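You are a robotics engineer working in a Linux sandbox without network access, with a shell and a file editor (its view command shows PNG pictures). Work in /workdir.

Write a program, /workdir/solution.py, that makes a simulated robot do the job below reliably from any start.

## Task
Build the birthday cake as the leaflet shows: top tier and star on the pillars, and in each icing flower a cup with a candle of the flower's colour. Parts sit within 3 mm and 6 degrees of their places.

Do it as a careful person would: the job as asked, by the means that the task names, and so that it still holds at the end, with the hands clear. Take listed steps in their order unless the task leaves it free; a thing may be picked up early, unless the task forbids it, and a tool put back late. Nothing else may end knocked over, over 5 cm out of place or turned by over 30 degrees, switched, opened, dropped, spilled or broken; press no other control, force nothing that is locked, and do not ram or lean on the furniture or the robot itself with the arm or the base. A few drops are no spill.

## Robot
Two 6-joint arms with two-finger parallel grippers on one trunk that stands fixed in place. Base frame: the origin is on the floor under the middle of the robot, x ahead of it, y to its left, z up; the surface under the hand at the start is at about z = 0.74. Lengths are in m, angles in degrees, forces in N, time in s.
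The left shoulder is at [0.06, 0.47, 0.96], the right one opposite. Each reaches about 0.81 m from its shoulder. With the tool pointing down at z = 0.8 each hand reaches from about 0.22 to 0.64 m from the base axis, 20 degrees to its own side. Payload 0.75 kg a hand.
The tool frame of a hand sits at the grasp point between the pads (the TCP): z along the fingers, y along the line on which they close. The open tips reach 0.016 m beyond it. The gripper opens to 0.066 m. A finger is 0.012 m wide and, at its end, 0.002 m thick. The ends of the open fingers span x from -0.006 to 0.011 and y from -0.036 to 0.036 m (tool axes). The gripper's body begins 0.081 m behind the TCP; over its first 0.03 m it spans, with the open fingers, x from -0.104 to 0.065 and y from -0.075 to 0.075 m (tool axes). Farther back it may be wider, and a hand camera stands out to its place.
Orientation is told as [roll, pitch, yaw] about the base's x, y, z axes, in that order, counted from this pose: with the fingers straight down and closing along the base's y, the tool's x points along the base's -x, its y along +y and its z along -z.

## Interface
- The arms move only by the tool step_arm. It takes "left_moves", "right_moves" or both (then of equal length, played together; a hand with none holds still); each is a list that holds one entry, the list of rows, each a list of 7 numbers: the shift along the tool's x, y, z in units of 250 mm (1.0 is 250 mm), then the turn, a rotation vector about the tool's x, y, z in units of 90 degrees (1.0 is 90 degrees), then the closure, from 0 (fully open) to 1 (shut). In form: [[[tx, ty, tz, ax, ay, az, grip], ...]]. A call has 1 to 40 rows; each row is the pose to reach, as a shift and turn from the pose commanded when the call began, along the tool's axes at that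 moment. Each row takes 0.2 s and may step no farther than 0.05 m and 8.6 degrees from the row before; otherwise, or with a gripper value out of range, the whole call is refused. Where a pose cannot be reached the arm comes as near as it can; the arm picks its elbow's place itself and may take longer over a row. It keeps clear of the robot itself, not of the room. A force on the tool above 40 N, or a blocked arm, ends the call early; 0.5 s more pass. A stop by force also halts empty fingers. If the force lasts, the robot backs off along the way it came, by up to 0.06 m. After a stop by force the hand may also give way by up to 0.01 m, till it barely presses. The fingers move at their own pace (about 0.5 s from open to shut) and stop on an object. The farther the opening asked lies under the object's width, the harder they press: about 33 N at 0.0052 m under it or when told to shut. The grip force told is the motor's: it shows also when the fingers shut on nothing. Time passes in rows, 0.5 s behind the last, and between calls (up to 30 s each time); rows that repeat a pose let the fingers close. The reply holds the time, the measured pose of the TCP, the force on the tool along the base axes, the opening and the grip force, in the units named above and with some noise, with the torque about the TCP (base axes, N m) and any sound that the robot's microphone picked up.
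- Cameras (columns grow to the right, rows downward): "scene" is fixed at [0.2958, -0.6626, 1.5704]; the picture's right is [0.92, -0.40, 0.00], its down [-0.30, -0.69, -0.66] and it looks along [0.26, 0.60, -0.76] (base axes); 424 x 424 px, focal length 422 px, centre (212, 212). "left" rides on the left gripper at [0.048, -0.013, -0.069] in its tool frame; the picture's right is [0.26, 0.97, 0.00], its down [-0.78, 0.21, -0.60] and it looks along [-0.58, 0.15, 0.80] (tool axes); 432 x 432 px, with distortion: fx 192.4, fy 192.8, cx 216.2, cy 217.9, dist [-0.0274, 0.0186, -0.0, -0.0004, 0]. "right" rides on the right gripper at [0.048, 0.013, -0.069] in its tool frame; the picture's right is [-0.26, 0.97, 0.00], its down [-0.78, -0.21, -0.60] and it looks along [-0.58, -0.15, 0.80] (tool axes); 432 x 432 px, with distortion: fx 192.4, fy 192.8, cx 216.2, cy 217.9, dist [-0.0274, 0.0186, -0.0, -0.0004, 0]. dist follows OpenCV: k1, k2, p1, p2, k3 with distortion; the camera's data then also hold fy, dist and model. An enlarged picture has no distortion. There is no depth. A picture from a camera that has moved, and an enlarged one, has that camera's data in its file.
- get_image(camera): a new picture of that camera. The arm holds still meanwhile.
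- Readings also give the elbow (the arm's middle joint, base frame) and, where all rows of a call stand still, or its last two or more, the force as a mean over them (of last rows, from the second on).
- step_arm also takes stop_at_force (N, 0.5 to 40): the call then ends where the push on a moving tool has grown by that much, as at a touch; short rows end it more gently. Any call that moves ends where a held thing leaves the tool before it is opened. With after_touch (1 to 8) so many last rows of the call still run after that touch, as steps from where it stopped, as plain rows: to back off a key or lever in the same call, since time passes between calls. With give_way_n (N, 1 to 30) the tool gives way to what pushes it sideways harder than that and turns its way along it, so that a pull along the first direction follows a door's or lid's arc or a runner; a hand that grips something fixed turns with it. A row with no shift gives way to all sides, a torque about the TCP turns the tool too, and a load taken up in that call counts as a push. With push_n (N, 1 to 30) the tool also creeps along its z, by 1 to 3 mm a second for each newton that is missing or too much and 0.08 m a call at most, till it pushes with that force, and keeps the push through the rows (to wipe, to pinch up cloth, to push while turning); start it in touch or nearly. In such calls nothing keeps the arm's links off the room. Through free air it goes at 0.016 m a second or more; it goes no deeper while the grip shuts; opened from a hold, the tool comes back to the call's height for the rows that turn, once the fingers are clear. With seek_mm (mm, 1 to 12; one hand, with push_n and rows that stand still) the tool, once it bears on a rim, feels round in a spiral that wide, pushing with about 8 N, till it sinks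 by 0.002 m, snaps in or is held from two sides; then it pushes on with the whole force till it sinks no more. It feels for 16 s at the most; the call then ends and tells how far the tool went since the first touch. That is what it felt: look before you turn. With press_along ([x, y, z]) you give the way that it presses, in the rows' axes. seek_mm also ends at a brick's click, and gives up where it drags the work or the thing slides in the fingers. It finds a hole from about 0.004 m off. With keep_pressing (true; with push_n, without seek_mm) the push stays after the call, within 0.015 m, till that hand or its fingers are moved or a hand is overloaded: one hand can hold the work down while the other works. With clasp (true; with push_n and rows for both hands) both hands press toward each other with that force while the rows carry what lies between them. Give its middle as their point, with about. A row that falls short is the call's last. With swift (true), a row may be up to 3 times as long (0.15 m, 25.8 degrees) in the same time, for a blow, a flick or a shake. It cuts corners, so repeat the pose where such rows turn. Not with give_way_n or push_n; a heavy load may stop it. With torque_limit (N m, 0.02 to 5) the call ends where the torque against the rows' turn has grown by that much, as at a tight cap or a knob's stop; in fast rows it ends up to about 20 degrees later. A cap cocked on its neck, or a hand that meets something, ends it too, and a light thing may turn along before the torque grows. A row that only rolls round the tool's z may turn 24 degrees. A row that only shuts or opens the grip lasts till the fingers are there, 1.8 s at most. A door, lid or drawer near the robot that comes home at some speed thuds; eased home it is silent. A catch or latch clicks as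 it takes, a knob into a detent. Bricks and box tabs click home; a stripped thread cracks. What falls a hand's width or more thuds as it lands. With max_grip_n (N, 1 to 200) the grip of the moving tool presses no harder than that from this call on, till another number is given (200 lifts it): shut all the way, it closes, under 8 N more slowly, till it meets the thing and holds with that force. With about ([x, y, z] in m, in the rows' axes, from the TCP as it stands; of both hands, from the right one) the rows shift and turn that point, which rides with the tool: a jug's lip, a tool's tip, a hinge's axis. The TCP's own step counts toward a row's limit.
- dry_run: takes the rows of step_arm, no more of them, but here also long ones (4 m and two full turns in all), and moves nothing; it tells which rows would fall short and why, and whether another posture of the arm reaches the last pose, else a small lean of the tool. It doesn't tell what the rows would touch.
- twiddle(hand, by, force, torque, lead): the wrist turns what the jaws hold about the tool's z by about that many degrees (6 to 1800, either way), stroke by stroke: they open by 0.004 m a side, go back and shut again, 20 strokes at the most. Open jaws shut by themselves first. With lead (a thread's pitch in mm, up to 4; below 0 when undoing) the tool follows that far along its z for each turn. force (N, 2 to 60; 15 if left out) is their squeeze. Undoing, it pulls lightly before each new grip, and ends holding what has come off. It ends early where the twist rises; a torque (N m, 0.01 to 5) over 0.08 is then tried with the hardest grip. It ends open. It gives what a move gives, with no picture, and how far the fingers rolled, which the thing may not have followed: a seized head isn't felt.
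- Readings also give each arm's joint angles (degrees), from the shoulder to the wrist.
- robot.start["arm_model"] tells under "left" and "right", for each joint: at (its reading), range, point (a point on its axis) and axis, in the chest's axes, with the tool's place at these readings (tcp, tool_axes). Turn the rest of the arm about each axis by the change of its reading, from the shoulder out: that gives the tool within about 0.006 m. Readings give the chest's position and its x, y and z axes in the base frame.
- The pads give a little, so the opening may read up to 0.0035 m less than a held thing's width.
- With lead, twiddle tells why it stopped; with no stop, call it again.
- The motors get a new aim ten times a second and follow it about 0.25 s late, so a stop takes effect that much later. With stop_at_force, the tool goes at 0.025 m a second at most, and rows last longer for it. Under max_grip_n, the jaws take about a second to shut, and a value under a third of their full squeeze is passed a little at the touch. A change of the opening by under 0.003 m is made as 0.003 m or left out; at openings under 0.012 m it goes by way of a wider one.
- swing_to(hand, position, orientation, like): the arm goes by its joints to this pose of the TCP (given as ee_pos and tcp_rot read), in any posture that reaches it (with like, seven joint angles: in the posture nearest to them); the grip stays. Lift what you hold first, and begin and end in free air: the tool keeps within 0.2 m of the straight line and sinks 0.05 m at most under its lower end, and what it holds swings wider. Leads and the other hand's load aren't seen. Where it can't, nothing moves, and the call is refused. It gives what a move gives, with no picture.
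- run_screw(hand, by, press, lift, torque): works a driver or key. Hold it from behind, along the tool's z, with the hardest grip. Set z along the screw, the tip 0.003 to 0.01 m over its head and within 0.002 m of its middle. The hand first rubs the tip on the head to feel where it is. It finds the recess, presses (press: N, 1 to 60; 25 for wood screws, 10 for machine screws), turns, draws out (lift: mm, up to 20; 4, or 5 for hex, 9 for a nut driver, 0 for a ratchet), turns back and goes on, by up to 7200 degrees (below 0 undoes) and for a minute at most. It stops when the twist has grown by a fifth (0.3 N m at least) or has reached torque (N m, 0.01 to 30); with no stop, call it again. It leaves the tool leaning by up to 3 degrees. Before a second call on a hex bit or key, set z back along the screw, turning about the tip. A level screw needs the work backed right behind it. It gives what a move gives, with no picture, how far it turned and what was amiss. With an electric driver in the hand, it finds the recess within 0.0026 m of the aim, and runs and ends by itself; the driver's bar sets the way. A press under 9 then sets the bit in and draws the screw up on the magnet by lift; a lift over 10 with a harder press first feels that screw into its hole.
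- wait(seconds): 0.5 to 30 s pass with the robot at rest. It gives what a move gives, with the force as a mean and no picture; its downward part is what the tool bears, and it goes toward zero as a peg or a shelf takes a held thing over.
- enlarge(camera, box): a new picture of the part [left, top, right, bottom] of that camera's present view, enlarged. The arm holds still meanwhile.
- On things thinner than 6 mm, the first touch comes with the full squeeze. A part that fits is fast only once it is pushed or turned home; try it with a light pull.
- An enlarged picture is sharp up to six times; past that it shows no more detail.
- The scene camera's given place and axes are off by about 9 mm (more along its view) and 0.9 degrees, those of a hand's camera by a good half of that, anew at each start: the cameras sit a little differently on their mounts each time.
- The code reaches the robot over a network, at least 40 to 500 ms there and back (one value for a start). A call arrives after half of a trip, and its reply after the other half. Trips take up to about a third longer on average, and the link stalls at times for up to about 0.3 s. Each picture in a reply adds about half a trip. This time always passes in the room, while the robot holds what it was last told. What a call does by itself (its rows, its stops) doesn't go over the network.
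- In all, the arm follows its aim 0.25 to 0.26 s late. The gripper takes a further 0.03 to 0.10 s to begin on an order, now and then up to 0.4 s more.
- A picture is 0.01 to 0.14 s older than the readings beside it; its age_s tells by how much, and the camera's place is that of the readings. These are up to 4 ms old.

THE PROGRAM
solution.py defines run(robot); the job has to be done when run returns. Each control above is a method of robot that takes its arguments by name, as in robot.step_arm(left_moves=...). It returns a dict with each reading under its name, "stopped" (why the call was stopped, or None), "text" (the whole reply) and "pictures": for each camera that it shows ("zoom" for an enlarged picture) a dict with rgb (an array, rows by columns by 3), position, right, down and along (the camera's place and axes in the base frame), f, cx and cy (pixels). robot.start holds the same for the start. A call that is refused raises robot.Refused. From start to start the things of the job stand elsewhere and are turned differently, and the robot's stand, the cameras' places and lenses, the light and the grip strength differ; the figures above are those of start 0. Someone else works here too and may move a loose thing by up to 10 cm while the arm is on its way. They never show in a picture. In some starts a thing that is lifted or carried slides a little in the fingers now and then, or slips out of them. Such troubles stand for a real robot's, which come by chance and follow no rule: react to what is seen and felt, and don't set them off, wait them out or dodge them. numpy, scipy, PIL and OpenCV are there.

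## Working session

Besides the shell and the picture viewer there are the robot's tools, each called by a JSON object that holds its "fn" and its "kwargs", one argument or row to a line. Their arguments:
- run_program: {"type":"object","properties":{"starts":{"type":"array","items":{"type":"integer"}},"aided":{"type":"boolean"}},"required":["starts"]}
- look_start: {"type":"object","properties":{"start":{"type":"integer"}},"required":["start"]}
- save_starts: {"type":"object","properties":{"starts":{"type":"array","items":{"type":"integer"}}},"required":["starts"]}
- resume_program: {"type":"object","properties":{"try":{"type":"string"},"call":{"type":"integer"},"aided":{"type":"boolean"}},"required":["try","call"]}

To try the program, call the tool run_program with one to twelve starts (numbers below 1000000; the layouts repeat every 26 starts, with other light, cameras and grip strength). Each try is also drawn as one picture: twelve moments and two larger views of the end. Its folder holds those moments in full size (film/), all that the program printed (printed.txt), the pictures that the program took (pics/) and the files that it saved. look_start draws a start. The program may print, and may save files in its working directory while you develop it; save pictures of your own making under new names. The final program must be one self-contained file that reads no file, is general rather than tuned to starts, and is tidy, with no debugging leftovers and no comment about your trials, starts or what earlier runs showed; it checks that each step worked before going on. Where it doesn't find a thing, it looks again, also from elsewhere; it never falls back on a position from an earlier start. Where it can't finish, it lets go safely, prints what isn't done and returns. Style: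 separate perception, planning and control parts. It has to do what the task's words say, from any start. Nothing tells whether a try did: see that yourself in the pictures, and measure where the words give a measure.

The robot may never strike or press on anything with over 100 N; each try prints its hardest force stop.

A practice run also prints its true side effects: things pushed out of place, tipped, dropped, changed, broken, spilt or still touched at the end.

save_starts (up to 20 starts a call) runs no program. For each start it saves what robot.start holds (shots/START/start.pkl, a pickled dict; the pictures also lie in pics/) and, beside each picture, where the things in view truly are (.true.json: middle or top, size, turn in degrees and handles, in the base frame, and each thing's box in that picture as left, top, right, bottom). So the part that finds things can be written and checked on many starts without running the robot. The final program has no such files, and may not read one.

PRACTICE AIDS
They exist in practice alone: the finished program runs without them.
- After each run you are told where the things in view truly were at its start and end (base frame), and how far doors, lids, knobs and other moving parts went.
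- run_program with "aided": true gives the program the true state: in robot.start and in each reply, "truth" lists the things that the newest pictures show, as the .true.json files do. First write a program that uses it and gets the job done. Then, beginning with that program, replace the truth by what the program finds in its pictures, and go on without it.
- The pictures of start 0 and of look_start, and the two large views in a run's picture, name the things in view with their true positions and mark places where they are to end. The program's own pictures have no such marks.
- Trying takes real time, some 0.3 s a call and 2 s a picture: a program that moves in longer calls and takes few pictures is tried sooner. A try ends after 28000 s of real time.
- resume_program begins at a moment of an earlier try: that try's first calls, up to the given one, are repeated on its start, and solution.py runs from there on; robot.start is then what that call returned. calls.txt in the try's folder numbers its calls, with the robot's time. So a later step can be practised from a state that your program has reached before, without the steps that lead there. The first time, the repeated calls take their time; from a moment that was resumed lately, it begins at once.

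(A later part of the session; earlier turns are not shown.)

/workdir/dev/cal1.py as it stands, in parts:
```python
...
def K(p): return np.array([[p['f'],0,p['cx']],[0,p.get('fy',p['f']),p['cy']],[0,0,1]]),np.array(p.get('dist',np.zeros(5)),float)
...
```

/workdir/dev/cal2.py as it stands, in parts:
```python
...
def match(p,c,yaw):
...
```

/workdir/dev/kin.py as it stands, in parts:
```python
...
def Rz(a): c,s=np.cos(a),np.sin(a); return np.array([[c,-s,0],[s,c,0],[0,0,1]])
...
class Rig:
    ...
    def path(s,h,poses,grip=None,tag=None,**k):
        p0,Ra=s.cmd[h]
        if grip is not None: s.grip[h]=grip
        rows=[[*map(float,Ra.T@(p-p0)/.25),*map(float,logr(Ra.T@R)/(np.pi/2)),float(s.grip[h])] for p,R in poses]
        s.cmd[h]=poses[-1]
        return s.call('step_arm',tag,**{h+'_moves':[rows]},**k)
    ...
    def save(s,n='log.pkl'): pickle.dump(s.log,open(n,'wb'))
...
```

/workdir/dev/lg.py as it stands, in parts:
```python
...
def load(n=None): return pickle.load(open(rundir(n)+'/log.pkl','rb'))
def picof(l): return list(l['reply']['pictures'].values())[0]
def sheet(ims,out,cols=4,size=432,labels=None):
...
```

View /workdir/pics/leaf_above.png

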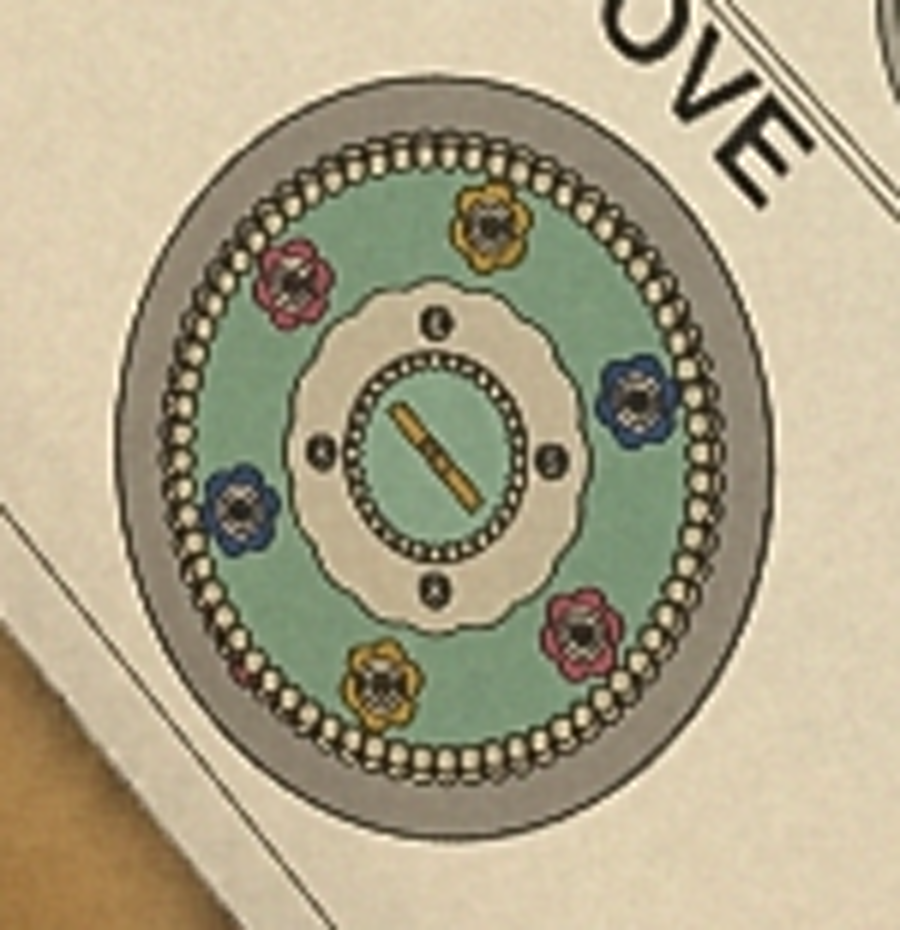

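View /workdir/start0/pics/000_scene.png

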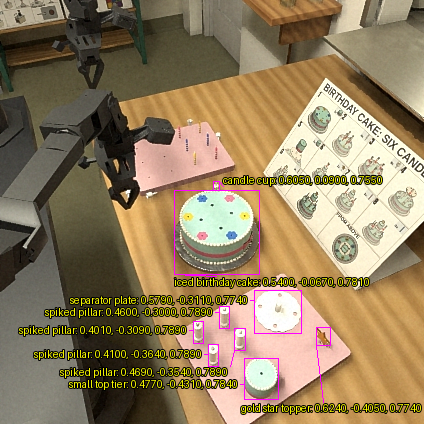

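```bash
cd /workdir; ls shots/0/pics; python3 -c "
import sys; sys.path.insert(0,'dev')
import pickle,lg
ims=[];lab=[]
for s in range(26):
    d=pickle.load(open(f'shots/{s}/start.pkl','rb'))
    ims.append(d['pictures']['left']['rgb']);lab.append(s)
lg.sheet(ims[:24],'pics/m_left.png',6,300,lab)
"
```

```text
000_left.json
000_left.png
000_left.true.json
000_right.json
000_right.png
000_right.true.json
000_scene.json
000_scene.png
000_scene.true.json
```

View /workdir/pics/m_left.png

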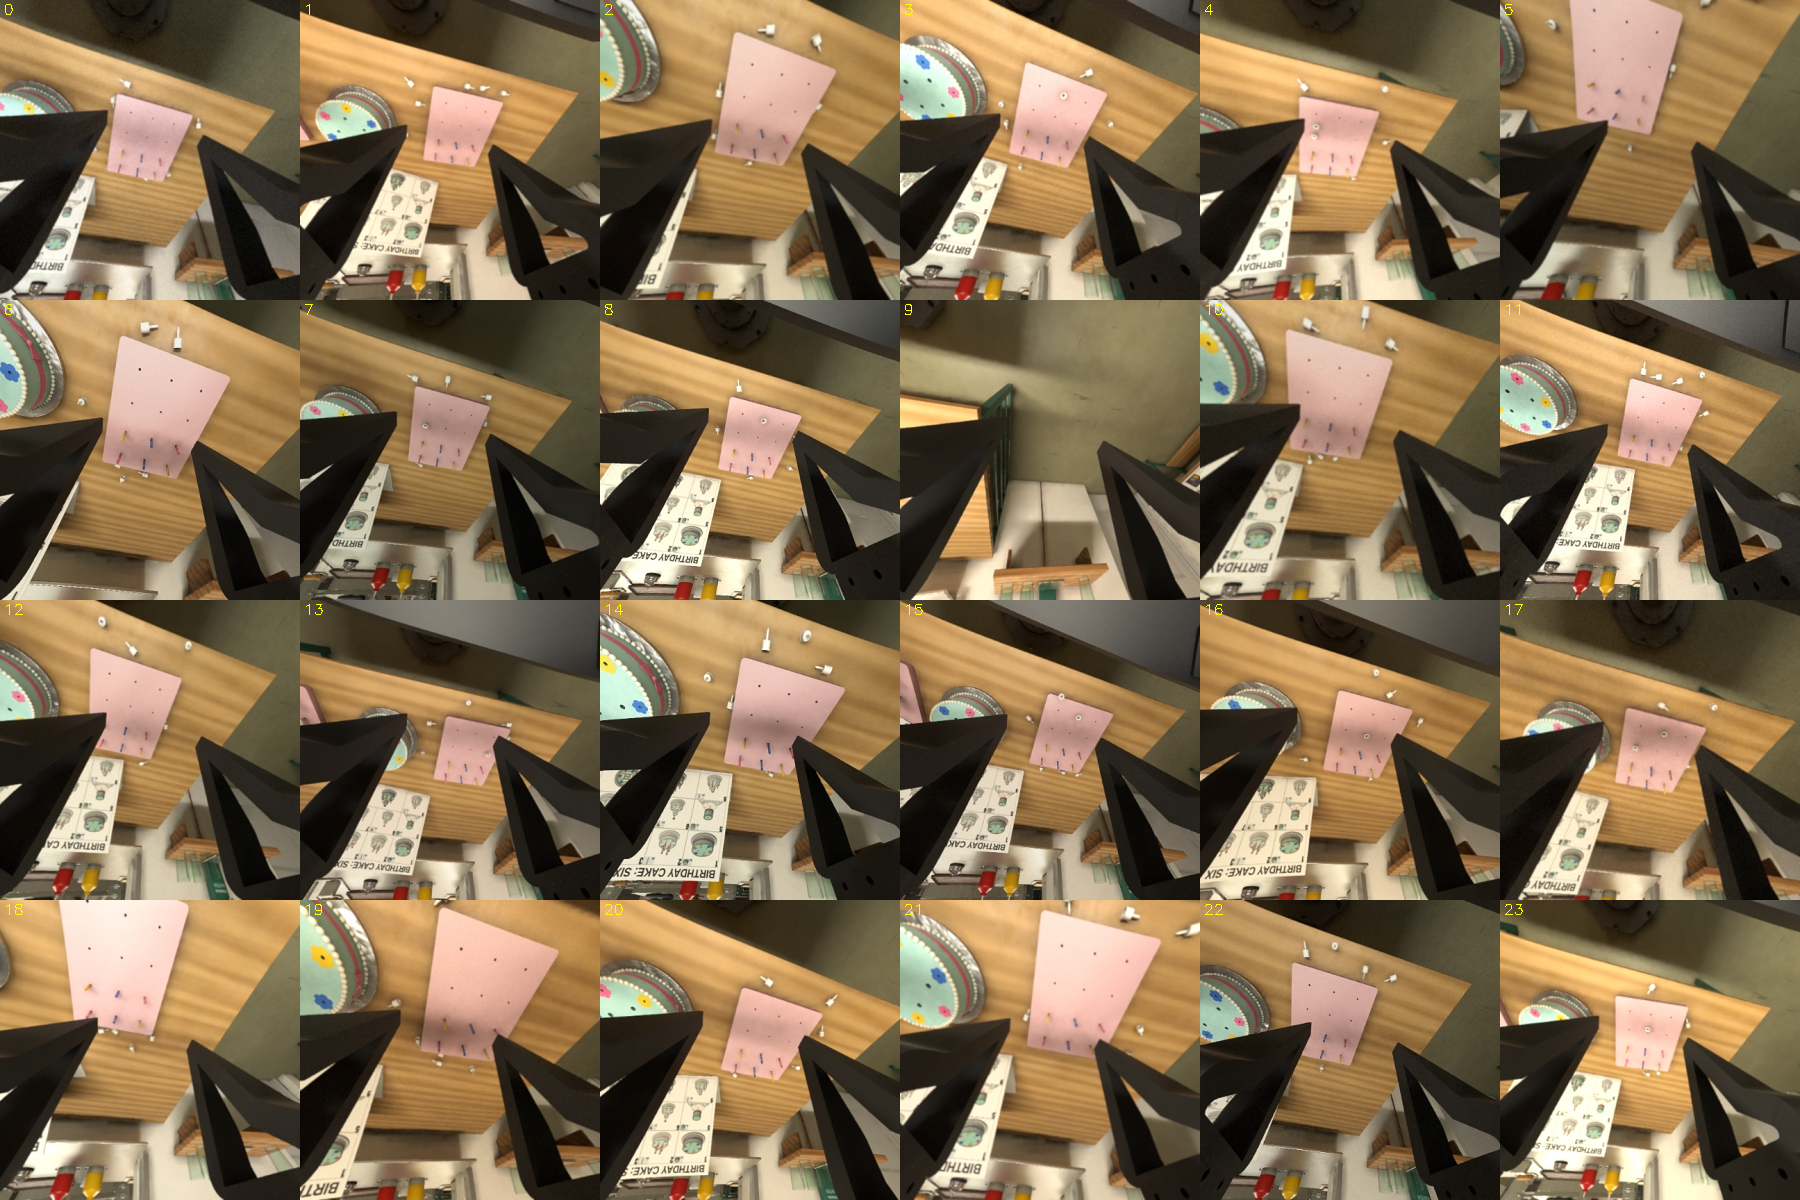

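```bash
cd /workdir; cat > dev/truth.py <<'E'
import json,glob,numpy as np
def truth(s):
    out=[]
    for f in sorted(glob.glob(f'/workdir/shots/{s%26}/pics/*.true.json')):
        for t in json.load(open(f))['things']:
            if not any(o['name']==t['name'] and np.linalg.norm(np.subtract(o.get('centre',o.get('middle',o.get('top'))),t.get('centre',t.get('middle',t.get('top')))))<.004 for o in out): out.append(t)
    return out
E
python3 - <<'E'
import sys; sys.path.insert(0,'/workdir/dev')
from truth import *
import collections
seen=set()
for s in range(26):
    for t in truth(s):
        if ('board' in t['name'] or 'leaf' in t['name']) and (s<6 or t['name'] not in seen): print(s,{k:v for k,v in t.items() if k!='box'}); seen.add(t['name'])
print(collections.Counter(t['name'] for s in range(26) for t in truth(s)))
E
```

```text
Counter({'candle cup': 110, 'spiked pillar': 104, 'pink striped candle': 50, 'blue striped candle': 28, 'iced birthday cake': 26, 'separator plate': 26, 'small top tier': 26, 'yellow striped candle': 25, 'gold star topper': 21})
```

```bash
cd /workdir; ls runs/010_start2 runs/005_start2 | head -30; grep -l -r "candle board" runs/*/*.txt runs/*/*.json runs/*/pics/*.json 2>/dev/null | head; python3 - <<'E'
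import sys; sys.path.insert(0,'/workdir/dev')
import lg
for n in (4,5,6,7):
    try: L=lg.load(n)
    except Exception as e: print(n,e); continue
    seen={}
    for l in L:
        for t in l['reply'].get('truth',[]) or []:
            if 'board' in t['name'] or 'leaf' in t['name']: seen[t['name']]={k:v for k,v in t.items() if k!='box'}
    print(n,len(L),seen)
E
```

```text
runs/005_start2:
calls.txt
film
film.png
log.pkl
pics
printed.txt
solution.py

runs/010_start2:
calls.txt
film
film.png
log.pkl
pics
printed.txt
solution.py
4 88 {}
5 145 {}
6 285 {'pink pillar board': {'name': 'pink pillar board', 'centre': [0.377, -0.275, 0.75], 'size': [0.22, 0.28, 0.02], 'yaw': -87.0, 'tilt': 0, 'foot_top_z': [0.74, 0.76]}, 'birthday cake leaflet': {'name': 'birthday cake leaflet', 'centre': [0.695, -0.087, 0.873], 'size': [0.42, 0.193, 0.265], 'yaw': -76.0, 'tilt': 0, 'foot_top_z': [0.74, 1.005]}, 'pink candle board': {'name': 'pink candle board', 'centre': [0.395, 0.35, 0.75], 'size': [0.22, 0.28, 0.02], 'yaw': -90.0, 'tilt': 0, 'foot_top_z': [0.74, 0.76]}}
7 263 {}
```

```bash
cd /workdir; cat dev/cal4.py; echo ------; cat dev/cal1.py | head -80; echo -----; cat dev/feas.py | head -40
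```

```text
from cal2 import *
import sys,os
MO={h:np.array([.0476,-.0128*s,-.068]) for h,s in SIDE.items()}
MR={h:Ro.from_matrix(np.array([[.2555*s,-.7756,-.5773],[.9668,.2048*s,.1527*s],[0,-.5971,.8021]])).as_matrix() for h,s in SIDE.items()}
def grav(h,q):
    p,R,ax,pt=fk(h,q,True); E=pt[2];W=pt[3]
    ms=[(.8,(pt[1]+E)/2,1),(.7,(E+W)/2,3),(.9,W+R@np.array([-.01,0,.09]),5)]
    return np.array([sum(ax[j]@np.cross(x-pt[j],[0,0,-9.81*m]) for m,x,k in ms if k>=j) for j in range(6)])
def getD(run,h,c,yaw):
    D=[]
    for l in load(run):
        if l['tag']!='cake' or l['args']['camera']!=h: continue
        p=picof(l)
        try: m=match(p,c,yaw)
        except Exception: continue
        if m is None or len(m[0])<8: continue
        o,R=campose(p); q=canon(h,l['state'][h+'_joint angles']); Rt=R@MR[h].T; pt=o-Rt@MO[h]
        q2=min(ik(h,pt,Rt),key=lambda a:abs(a-q).sum())
        D.append(dict(q=q2,qr=q,ids=m[0],u=m[1]+.5/192,qc=min(ik(h,*l['cmd'][h]),key=lambda a:abs(a-q).sum()),g=grav(h,q),oc=m[2],Rc=m[3]))
    return D
def fk2(h,q,g):
    S=np.array([.06,.47*SIDE[h],.96])
    A=Rz(q[0])@Ry(q[1]); E=S+A@np.array([.05955+g[0],g[1],.3+g[2]])
    B=A@Ry(q[2])@Rx(g[4]); W=E+B@np.array([0,0,.3+g[3]])
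    C=B@Rz(q[3])@Rx(g[5])@Ry(q[4]); R=C@Rx(g[6])@Rz(q[5]); return W+R[:,2]*.1998,R
def fit(name,n,f):
    def res(x):
        r=[]
        for d in D:
            p,R=f(d,x[6:]); o=p+R@(MO[h]+x[:3]); Rc=R@MR[h]@rotv(x[3:6])
            r.append(np.r_[((o+Rc@d['Rc'].T@(c-d['oc']))-c)*1000,np.degrees(logr(Rc@d['Rc'].T))*2])
        return np.r_[np.ravel(r),x*3]
    s=least_squares(res,np.zeros(6+n),loss='soft_l1',f_scale=.5); r=s.fun[:6*len(D)].reshape(-1,6)
    print(name,'rms mm',r[:,:3].std(0).round(2),'deg',(r[:,3:].std(0)/2).round(2),'mount',(s.x[:3]*1000).round(1),np.degrees(s.x[3:6]).round(2),'\n   ',(s.x[6:]*1000).round(1)); return r,s.x
if __name__=='__main__':
  for run,h,c,yaw in [(6,'left',[.394,.02,.822],62),(6,'right',[.394,.02,.822],62)]:
    c=np.array(c); D=getD(run,h,c,np.radians(yaw)); print(h,len(D),np.degrees(np.std([d['q']-d['qr'] for d in D],0)))
    def base(p,R,x): return rotv(x[:3])@(p-c)+c+x[3:6],rotv(x[:3])@R
    fit('joint',6,lambda d,x:fk(h,d['q']+x))
    fit('+base',12,lambda d,x:base(*fk(h,d['q']+x[:6]),x[6:]))
    fit('+base+flex',18,lambda d,x:base(*fk(h,d['q']+x[:6]+x[12:18]*d['g']),x[6:]))
    fit('+base+lash',18,lambda d,x:base(*fk(h,d['q']+x[:6]+x[12:18]*np.tanh(d['g']/.05)),x[6:]))
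    fit('+base+dirlash',18,lambda d,x:base(*fk(h,d['q']+x[:6]+x[12:18]*np.sign(d['qc']-d['qr'])),x[6:]))
    fit('+base+geom',19,lambda d,x:base(*fk2(h,d['q']+x[:6],x[12:]),x[6:]))
    fit('+base+gear',18,lambda d,x:base(*fk(h,d['q']*(1+x[12:18])+x[:6]),x[6:]))
    fit('+base+ecc',24,lambda d,x:base(*fk(h,d['q']+x[12:18]*np.sin(d['q'])+x[18:24]*np.cos(d['q'])+x[:6]),x[6:]))
------
from kin import *; from lg import *
from scipy.optimize import least_squares
import itertools
def K(p): return np.array([[p['f'],0,p['cx']],[0,p.get('fy',p['f']),p['cy']],[0,0,1]]),np.array(p.get('dist',np.zeros(5)),float)
def holes(p):
    im=p['rgb'].astype(np.float32); g=im.max(2)
    bg=cv2.morphologyEx(g,cv2.MORPH_CLOSE,cv2.getStructuringElement(cv2.MORPH_ELLIPSE,(15,15)))
    d=(bg-g)/(bg+10)
    n,lab,st,ce=cv2.connectedComponentsWithStats((d>.35).astype(np.uint8))
    hsv=cv2.cvtColor(p['rgb'],cv2.COLOR_RGB2HSV)
    mint=((hsv[...,0]>50)&(hsv[...,0]<95)&(hsv[...,1]>25)&(hsv[...,2]>70)).astype(np.uint8)
    n2,l2,s2,_=cv2.connectedComponentsWithStats(mint); k=1+np.argmax(s2[1:,4])
    hull=np.zeros_like(mint); cv2.fillConvexPoly(hull,cv2.convexHull(np.argwhere(l2==k)[:,::-1].astype(np.int32)),1)
    out=[]
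    for i in range(1,n):
        x,y=ce[i]
        if 3<st[i,4]<150 and hull[int(y),int(x)]:
            m=cv2.dilate((lab==i).astype(np.uint8),np.ones((3,3)))>0; w=np.clip(d-.08,0,.5)*m
            yy,xx=np.nonzero(m); ring=(cv2.dilate(m.astype(np.uint8),np.ones((3,3)))>0)&~m
            col=np.median(im[ring],0)
            out.append((np.sum(xx*w[m])/w.sum(),np.sum(yy*w[m])/w.sum(),*col))
    return np.array(out)
def model(rf=.066,rp=.036,ap=45,af=0):
    a=np.radians(af+60*np.arange(6)); b=np.radians(ap+90*np.arange(4))
    return np.vstack([np.c_[rf*np.cos(a),rf*np.sin(a),0*a],np.c_[rp*np.cos(b),rp*np.sin(b),0*b]])
if __name__=='__main__':
    L=[l for l in load(5) if l['tag']=='cake']
    yaw=np.radians(116); c=np.array([.392,-.1,.822])
    for l in L[:4]:
        p=picof(l); H=holes(p); k,d=K(p); u=cv2.undistortPoints(H[:,None,:2].copy(),k,d)[:,0]
        R=np.array([p['right'],p['down'],p['along']]).T; ray=np.c_[u,np.ones(len(u))]@R.T
        X=p['position']+ray*((c[2]-p['position'][2])/ray[:,2])[:,None]
        print(len(H),(X.mean(0)-c)*1000); X=(X-X.mean(0))@Rz(yaw)
        print(np.c_[np.hypot(X[:,0],X[:,1])*1000,np.degrees(np.arctan2(X[:,1],X[:,0])),H[:,2:]].round(1))
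-----
from kin import *
import json
def boxpts(x,y,z,st=.008):
    g=[np.linspace(a,b,max(2,int(np.ceil((b-a)/st))+1)) for a,b in (x,y,z)]
    P=np.stack(np.meshgrid(*g,indexing='ij'),-1); m=np.ones(P.shape[:3],bool); m[1:-1,1:-1,1:-1]=False; return P[m]
def hand(h,op):
    P=[]
    for z in np.arange(.016,-.072,-.004):
        x0=np.interp(-z,[-.016,0,.03,.045,.06],[0,-.0065,-.02,-.027,-.02]);x1=np.interp(-z,[-.016,0,.03,.045,.06],[.0085,.0125,.021,.029,.02]); t=np.interp(-z,[-.016,0,.02,.04],[.002,.008,.0175,.026])
        for s in(1,-1):
            for x in np.linspace(x0,x1,5): P+= [[x,s*(op/2+t),z],[x,s*op/2,z]]
    s=-SIDE[h]
    return np.vstack([P,boxpts((-.023,.023),(-.076,.076),(-.097,-.071)),boxpts((.023,.066),sorted((-.002*s,.026*s)),(-.093,-.066)),boxpts((-.04,.013),(-.02,.062),(-.132,-.097)),boxpts((-.105,-.05),(-.032,.032),(-.137,-.095)),boxpts((-.038,.038),(-.038,.038),(-.23,-.132),.015)])
def cyl(P,c,r,z0,z1):
    a=np.hypot(P[:,0]-c[0],P[:,1]-c[1])-r; b=np.maximum(z0-P[:,2],P[:,2]-z1)
    return (np.hypot(np.maximum(a,0),np.maximum(b,0))+np.minimum(np.maximum(a,b),0)).min()
def clear(P,obs): return min([P[:,2].min()-.76]+[cyl(P,*o) for o in obs])
def options(h,G,obs,op,tilts=range(0,95,10),azs=range(0,360,10),gz=.010,need=.006,spins=(0,180)):
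    H=hand(h,op); out=[]
    for sp in spins:
      for t in tilts:
        for az in azs:
            R=toolR(az,t,sp); p=G-R@[.004,0,gz]; Q=ik(h,p,R)
            if not Q or Q[0][2]<np.radians(27): continue
            Q2=ik(h,p+[0,0,.025],R)
            if not Q2 or Q2[0][2]<np.radians(22): continue
            cl=clear(H@R.T+p,obs)
            if cl>need: out.append((sp,t,az,cl,np.degrees(Q[0])))
    return out
def summ(o): return ''.join(('u' if sp else 'd')+(f'{min(ts):2d}-{max(ts):2d} ' if (ts:=[a[1] for a in o if a[0]==sp]) else '      ') for sp in (0,180))
if __name__=='__main__':
  for s in range(26):
    T=json.load(open(f'../shots/{s}/pics/000_scene.true.json'))['things']; c=np.array(T[0]['centre']); yaw=np.radians(T[0]['yaw'])
    F=[c+Rz(yaw+k*np.pi/3)@[.066,0,0] for k in range(6)]
    print(s)
    for h in ('right','left'):
        line=''
        for k in np.argsort([np.linalg.norm(f[:2]-[.06,-.47]) for f in F])[2:]:
            obs=[(c,.087,.74,.826),(c,.049,.82,.876),(c,.029,.82,.924),(c,.019,.82,.968)]+[(f,.004,.82,.885) for j,f in enumerate(F) if j!=k]
            line+=summ(options(h,np.r_[F[k][:2],.870],obs,.014))+'| '
```

```bash
cd /workdir; python3 - <<'E'
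import sys; sys.path.insert(0,'/workdir/dev')
import lg
L=lg.load(5)
Z=[l for l in L if l['name']=='enlarge']
print([l['tag'] for l in Z])
lg.sheet([lg.picof(l)['rgb'] for l in Z[:20]],'pics/z5.png',5,340,[l['tag'] for l in Z[:20]])
E
```

```text
['pillar0', 'pillar40', 'plate0', 'plate40', 'tier0', 'tier40', 'star0', 'star40', 'cup0', 'cup30', 'cup30', 'cup330', 'candle0', 'candle30']
```

View /workdir/pics/z5.png

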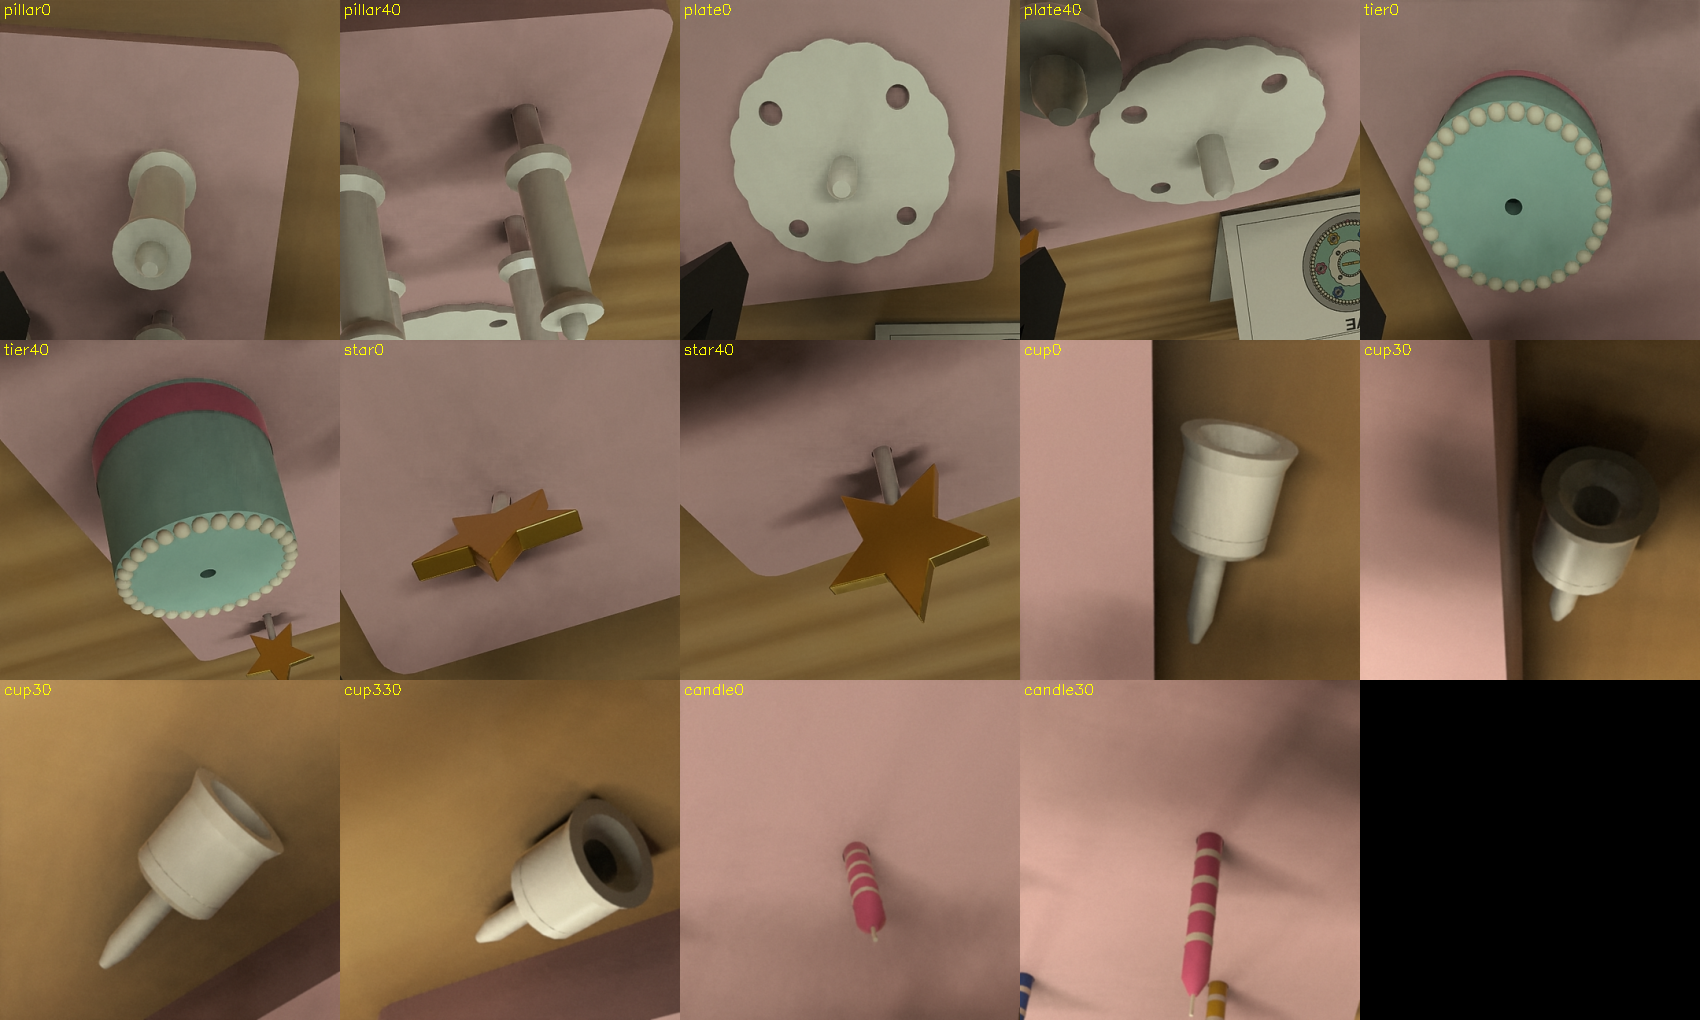

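```bash
cd /workdir; python3 - <<'E'
import sys; sys.path.insert(0,'/workdir/dev')
import lg,numpy as np
L=lg.load(5)
for i,l in enumerate(L):
    if l['name']=='enlarge':
        a=lg.picof(L[i-1]); b=lg.picof(l); print(l['args']); 
        for p in (a,b): print({k:(v if k!='rgb' else v.shape) for k,v in p.items()})
        print(l['reply'].keys(), l['reply']['text'][:300]); break
t0=0; rows=[]
for l in L:
    t=l['reply'].get('t')
    if t is not None:
        rows.append((l['name'],round(t-t0,2),round(l['dt'],2))); t0=t
print(rows[:14])
print([l['reply']['text'] for l in L if l['name']=='swing_to'][0])
print({k:v for k,v in [l['reply'] for l in L if l['name']=='swing_to'][0].items() if k!='text'})
E
python3 - <<'E'
import sys; sys.path.insert(0,'/workdir/dev')
import lg,numpy as np,cv2
L=lg.load(6); print([l['tag'] for l in L if l['name']=='enlarge'])
C=[lg.picof(l)['rgb'] for l in L if l['tag']=='cake']
lg.sheet([C[i] for i in (0,7,22,40,50,61,75,88)],'/workdir/pics/c6.png',4,432)
E
```

```text
{'camera': 'right', 'box': [146, 107, 257, 218]}
{'position': array([ 0.3126, -0.3145,  0.9489]), 'right': array([-0.1953,  0.9806, -0.01  ]), 'down': array([0.8021, 0.1655, 0.5738]), 'along': array([ 0.5644,  0.104 , -0.8189]), 'f': 192.4, 'cx': 216.2, 'cy': 217.9, 'fy': 192.8, 'dist': array([-0.0274,  0.0186, -0.    , -0.0004,  0.    ]), 'model': 'radial', 'age_s': 0.039, 'rgb': (432, 432, 3)}
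{'position': array([ 0.3127, -0.3148,  0.9489]), 'right': array([-0.1944,  0.9808, -0.01  ]), 'down': array([0.8022, 0.1648, 0.5738]), 'along': array([ 0.5646,  0.1034, -0.8189]), 'f': 742.7, 'cx': 273.2, 'cy': 431.1, 'age_s': 0.041, 'rgb': (432, 432, 3)}
dict_keys(['stopped', 'text', '3.86 times; it has an f, cx and cy of its own', 'truth', 'pictures']) 3.86 times; it has an f, cx and cy of its own
[('swing_to', 1.5, 0.55), ('swing_to', 1.7, 0.61), ('swing_to', 2.7, 0.85), ('swing_to', 2.9, 0.81), ('swing_to', 2.6, 0.83), ('swing_to', 2.6, 0.84), ('swing_to', 2.2, 0.7), ('swing_to', 3.0, 0.96), ('swing_to', 2.7, 0.8), ('swing_to', 2.7, 0.81), ('swing_to', 1.7, 0.58), ('swing_to', 2.1, 0.55), ('swing_to', 2.1, 0.56), ('swing_to', 2.0, 0.67)]
t: 1.5
left_ee_pos: [0.3035, 0.4483, 1.0448]
left_tcp_rot: [0.1, 0.9, -0.1]
left_force: [11.3, -1.9, 2.1]
left_moment: [-0.1, -0.44, 0.04]
left_opening: 0.066
left_gripper_force: 0.0
left_joint angles: [5.2, -20.9, 0.0, 114.2, -0.1, 87.7, 5.0]
left_elbow: [0.009, 0.475, 1.261]
right_ee_pos: [0.2613, -0.1259, 1.0997]
right_tcp_rot: [-0.6, 0.4, 0.1]
right_force: [-0.9, -1.2, -1.9]
right_moment: [0.17, -0.11, 0.01]
right_opening: 0.066
right_gripper_force: 0.2
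right_joint angles: [59.7, 9.0, 0.0, 70.8, 0.1, 100.9, 59.6]
right_elbow: [0.1141, -0.378, 1.2471]
chest position: [-0.0, 0.0001, 0.9602]
chest axes: [[1.0, 0.0001, 0.0], [-0.0001, 1.0, 0.0], [0.0, 0.0, 1.0]]
{'stopped': None, 't': 1.5, 'left_ee_pos': [0.3035, 0.4483, 1.0448], 'left_tcp_rot': [0.1, 0.9, -0.1], 'left_force': [11.3, -1.9, 2.1], 'left_moment': [-0.1, -0.44, 0.04], 'left_opening': 0.066, 'left_gripper_force': 0.0, 'left_joint angles': [5.2, -20.9, 0.0, 114.2, -0.1, 87.7, 5.0], 'left_elbow': [0.009, 0.475, 1.261], 'right_ee_pos': [0.2613, -0.1259, 1.0997], 'right_tcp_rot': [-0.6, 0.4, 0.1], 'right_force': [-0.9, -1.2, -1.9], 'right_moment': [0.17, -0.11, 0.01], 'right_opening': 0.066, 'right_gripper_force': 0.2, 'right_joint angles': [59.7, 9.0, 0.0, 70.8, 0.1, 100.9, 59.6], 'right_elbow': [0.1141, -0.378, 1.2471], 'chest position': [-0.0, 0.0001, 0.9602], 'chest axes': [[1.0, 0.0001, 0.0], [-0.0001, 1.0, 0.0], [0.0, 0.0, 1.0]], 'truth': [{'name': 'iced birthday cake', 'centre': [0.392, -0.1, 0.781], 'size': [0.21, 0.21, 0.082], 'yaw': 116.0, 'tilt': 0, 'foot_top_z': [0.74, 0.822]}, {'name': 'spiked pillar', 'centre': [0.373, -0.317, 0.789], 'size': [0.02, 0.02, 0.093], 'yaw': -87.0, 'tilt': 0, 'foot_top_z': [0.743, 0.836]}, {'name': 'spiked pillar', 'centre': [0.433, -0.313, 0.789], 'size': [0.02, 0.02, 0.093], 'yaw': -87.0, 'tilt': 0, 'foot_top_z': [0.743, 0.836]}, {'name': 'spiked pillar', 'centre': [0.376, -0.372, 0.789], 'size': [0.02, 0.02, 0.093], 'yaw': -87.0, 'tilt': 0, 'foot_top_z': [0.743, 0.836]}, {'name': 'spiked pillar', 'centre': [0.436, -0.368, 0.789], 'size': [0.02, 0.02, 0.093], 'yaw': -87.0, 'tilt': 0, 'foot_top_z': [0.743, 0.836]}, {'name': 'separator plate', 'centre': [0.55, -0.337, 0.774], 'size': [0.098, 0.098, 0.029], 'yaw': -87.0, 'tilt':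 0, 'foot_top_z': [0.76, 0.789]}, {'name': 'small top tier', 'centre': [0.436, -0.445, 0.784], 'size': [0.058, 0.058, 0.048], 'yaw': -87.0, 'tilt': 0, 'foot_top_z': [0.76, 0.808]}, {'name': 'gold star topper', 'centre': [0.585, -0.435, 0.774], 'size': [0.038, 0.005, 0.062], 'yaw': -87.0, 'tilt': 0, 'foot_top_z': [0.743, 0.805]}, {'name': 'candle cup', 'centre': [0.528, 0.133, 0.747], 'size': [0.016, 0.016, 0.03], 'yaw': 82.0, 'tilt': 86, 'foot_top_z': [0.736, 0.757]}, {'name': 'pink striped candle', 'centre': [0.48, 0.315, 0.773], 'size': [0.006, 0.006, 0.06], 'yaw': -90.0, 'tilt': 0, 'foot_top_z': [0.743, 0.803]}, {'name': 'candle cup', 'centre': [0.392, 0.369, 0.747], 'size': [0.016, 0.016, 0.03], 'yaw': -99.0, 'tilt': 86, 'foot_top_z': [0.736, 0.757]}, {'name': 'blue striped candle', 'centre': [0.545, 0.25, 0.773], 'size': [0.006, 0.006, 0.06], 'yaw': -90.0, 'tilt': 0, 'foot_top_z': [0.743, 0.803]}, {'name': 'candle cup', 'centre': [0.412, 0.128, 0.747], 'size': [0.016, 0.016, 0.03], 'yaw': 94.0, 'tilt': 86, 'foot_top_z': [0.736, 0.757]}, {'name': 'yellow striped candle', 'centre': [0.48, 0.185, 0.773], 'size': [0.006, 0.006, 0.06], 'yaw': -90.0, 'tilt': 0, 'foot_top_z': [0.743, 0.803]}, {'name': 'candle cup', 'centre': [0.287, 0.195, 0.747], 'size': [0.016, 0.016, 0.03], 'yaw': -165.0, 'tilt': 86, 'foot_top_z': [0.736, 0.757]}, {'name': 'pink striped candle', 'centre': [0.545, 0.185, 0.773], 'size': [0.006, 0.006, 0.06], 'yaw': -90.0, 'tilt': 0, 'foot_top_z': [0.743, 0.803]}], 'pictures': {}}
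['fing0', 'fing0.3', 'fing0.6', 'fing0.8', 'fing1', 'fing0', 'fing0.3', 'fing0.6', 'fing0.8', 'fing1', 'grip1_0', 'grip1_45', 'grip1_90', 'grip1_135', 'grip1_170', 'grip1_-45', 'grip1_-90', 'grip1_-135', 'grip0_0', 'grip0_45', 'grip0_90', 'grip0_135', 'grip0_170', 'grip0_-45', 'grip0_-90', 'grip0_-135']
```

View /workdir/pics/c6.png

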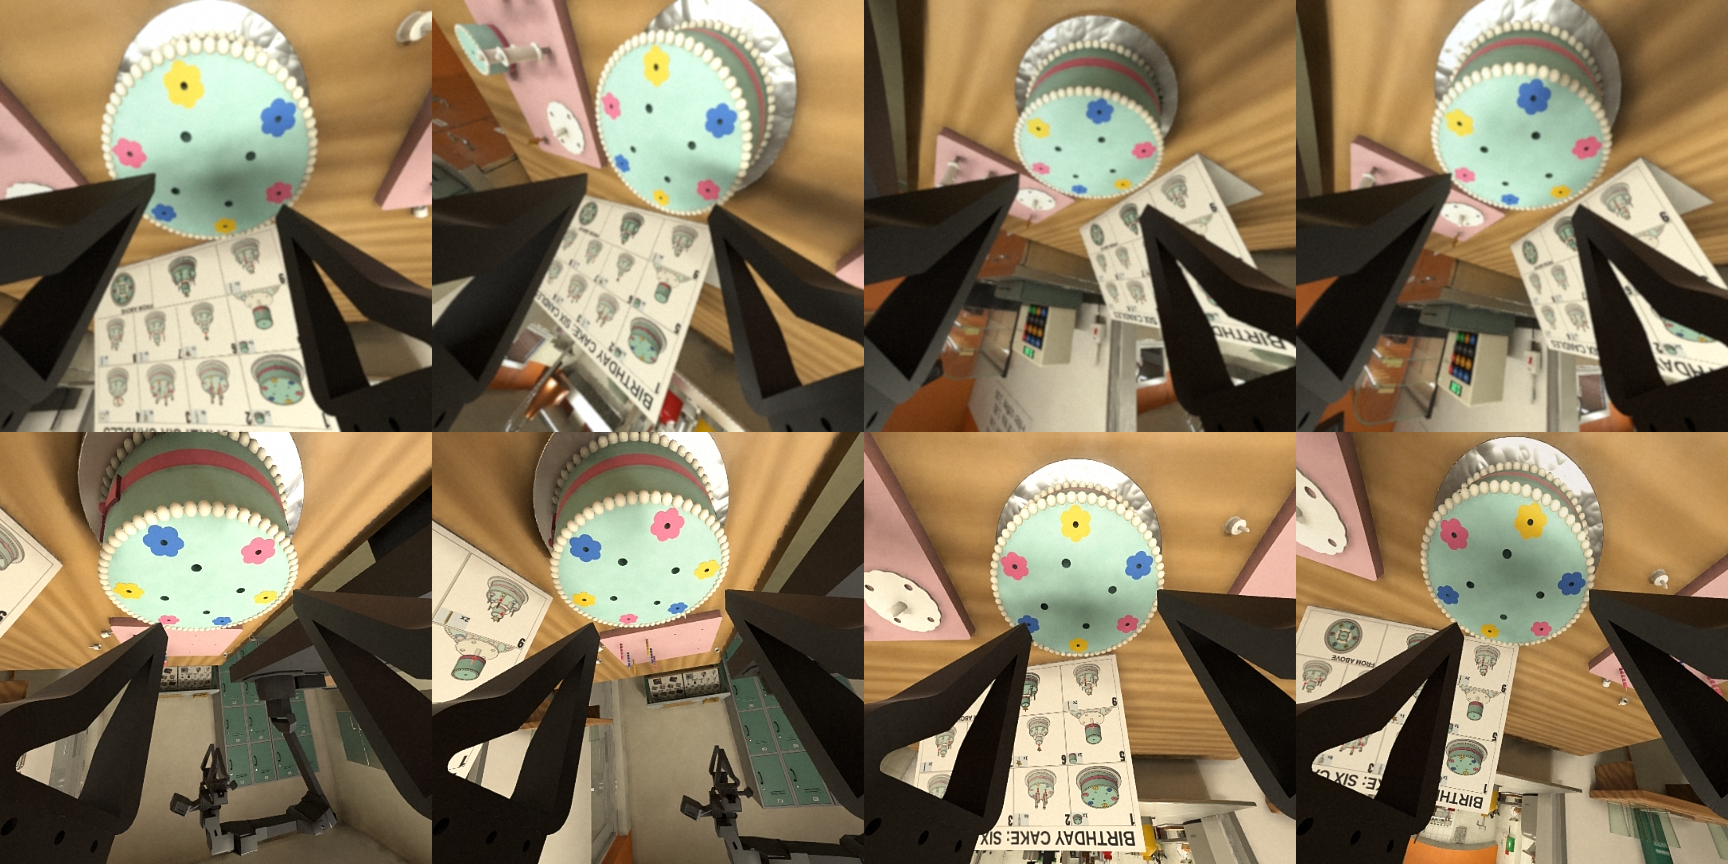

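```bash
cd /workdir/dev; cat cal2.py | head -40; python3 - <<'E'
from cal4 import *
c=np.array([.394,.02,.822]); yaw=np.radians(62); h='right'
acc=0;n=0;best=[]
for l in load(6):
    if l['tag']!='cake' or l['args']['camera']!=h: continue
    p=picof(l)
    try: m=match(p,c,yaw)
    except Exception: continue
    if m is None or len(m[0])<10: continue
    oc,Rc=m[2],m[3]; k,d=K(p)
    g=(np.arange(960)-479.5)*.0002; X=np.stack([*np.meshgrid(g,-g),np.zeros((960,960))],-1).reshape(-1,3)@Rz(yaw).T+c
    Y=(X-oc)@Rc; u=cv2.projectPoints(Y,np.zeros(3),np.zeros(3),k,d)[0].reshape(960,960,2).astype(np.float32)
    acc=acc+cv2.remap(p['rgb'],u[...,0],u[...,1],cv2.INTER_CUBIC).astype(float);n+=1
print(n); cv2.imwrite('../pics/caketop.png',(acc/n)[...,::-1].astype(np.uint8)); np.save('caketop.npy',acc/n)
E
```

```text
from cal1 import *
def campose(p): return np.array(p['position']),Ro.from_matrix(np.array([p['right'],p['down'],p['along']]).T).as_matrix()
def match(p,c,yaw):
    H=holes(p); k,d=K(p)
    if len(H)<7: return None
    u=cv2.undistortPoints(H[:,None,:2].copy(),k,d)[:,0]; o,R=campose(p); ray=np.c_[u,np.ones(len(u))]@R.T
    X=o+ray*((c[2]-o[2])/ray[:,2])[:,None]; M=model(rp=.0368)@Rz(yaw).T+c
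    best=None
    for i in range(len(X)):
        for j in range(6):
            t=X[i]-M[j]
            if np.linalg.norm(t)>.04: continue
            D=np.linalg.norm(X[:,None]-t-M[None],axis=2); sc=np.minimum(D.min(0),.012).sum()
            if best is None or sc<best[0]: best=(sc,D)
    D=best[1]; idx=D.argmin(0); ok=D.min(0)<.012
    for it in range(4):
        if ok.sum()<6: return None
        _,rv,tv=cv2.solvePnP(M[ok],u[idx[ok]],np.eye(3),None,cv2.Rodrigues(R.T)[0],(-R.T@o).reshape(3,1),True)
        pr=cv2.projectPoints(M,rv,tv,np.eye(3),None)[0][:,0]; D=np.linalg.norm(u[:,None]-pr[None],axis=2)*192; idx=D.argmin(0); ok=D.min(0)<[3,2,1,1][it]
    Rc=cv2.Rodrigues(rv)[0].T; oc=-Rc@tv[:,0]
    return np.nonzero(ok)[0],u[idx[ok]],oc,Rc
if __name__=='__main__':
    L=[l for l in load(5) if l['tag']=='cake']; yaw=np.radians(116); c=np.array([.392,-.1,.822]); obs=[]
    for l in L:
        m=match(picof(l),c,yaw)
        if m is None or len(m[0])<8: continue
        o,R=campose(picof(l)); obs.append((l,m))
    print(len(obs))
    def res(x):
        M=model(.066,x[0],45+x[1])@Rz(yaw).T+c; M[6:,2]+=x[2]; r=[]
        for i,(l,(ids,u,oc,Rc)) in enumerate(obs):
            y=x[6+6*i:12+6*i]; P=(M[ids]-oc-y[:3])@(Rc@rotv(y[3:])); r.append(((P[:,:2]/P[:,2:]*(1+x[3])+x[4:6]/192-u)*192).ravel())
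        return np.concatenate(r)
    s=least_squares(res,np.r_[.0368,0,0,0,0,0,np.zeros(6*len(obs))],x_scale='jac'); print(s.x[:6],np.std(s.fun))
    pickle.dump([(l['state'],l['cmd'],campose(picof(l)),m) for l,m in obs],open('obs5.pkl','wb'))
    for l,(ids,u,oc,Rc) in obs[:25]:
        o,R=campose(picof(l)); Rt=rpy2R(l['state']['right_tcp_rot'])
        print(np.degrees(canon('right',l['state']['right_joint angles'])).round(0),((oc-o)*1000).round(1),np.degrees(logr(Rc@R.T)).round(1),np.degrees(Rt.T@logr(Rc@R.T)).round(1))
21
```

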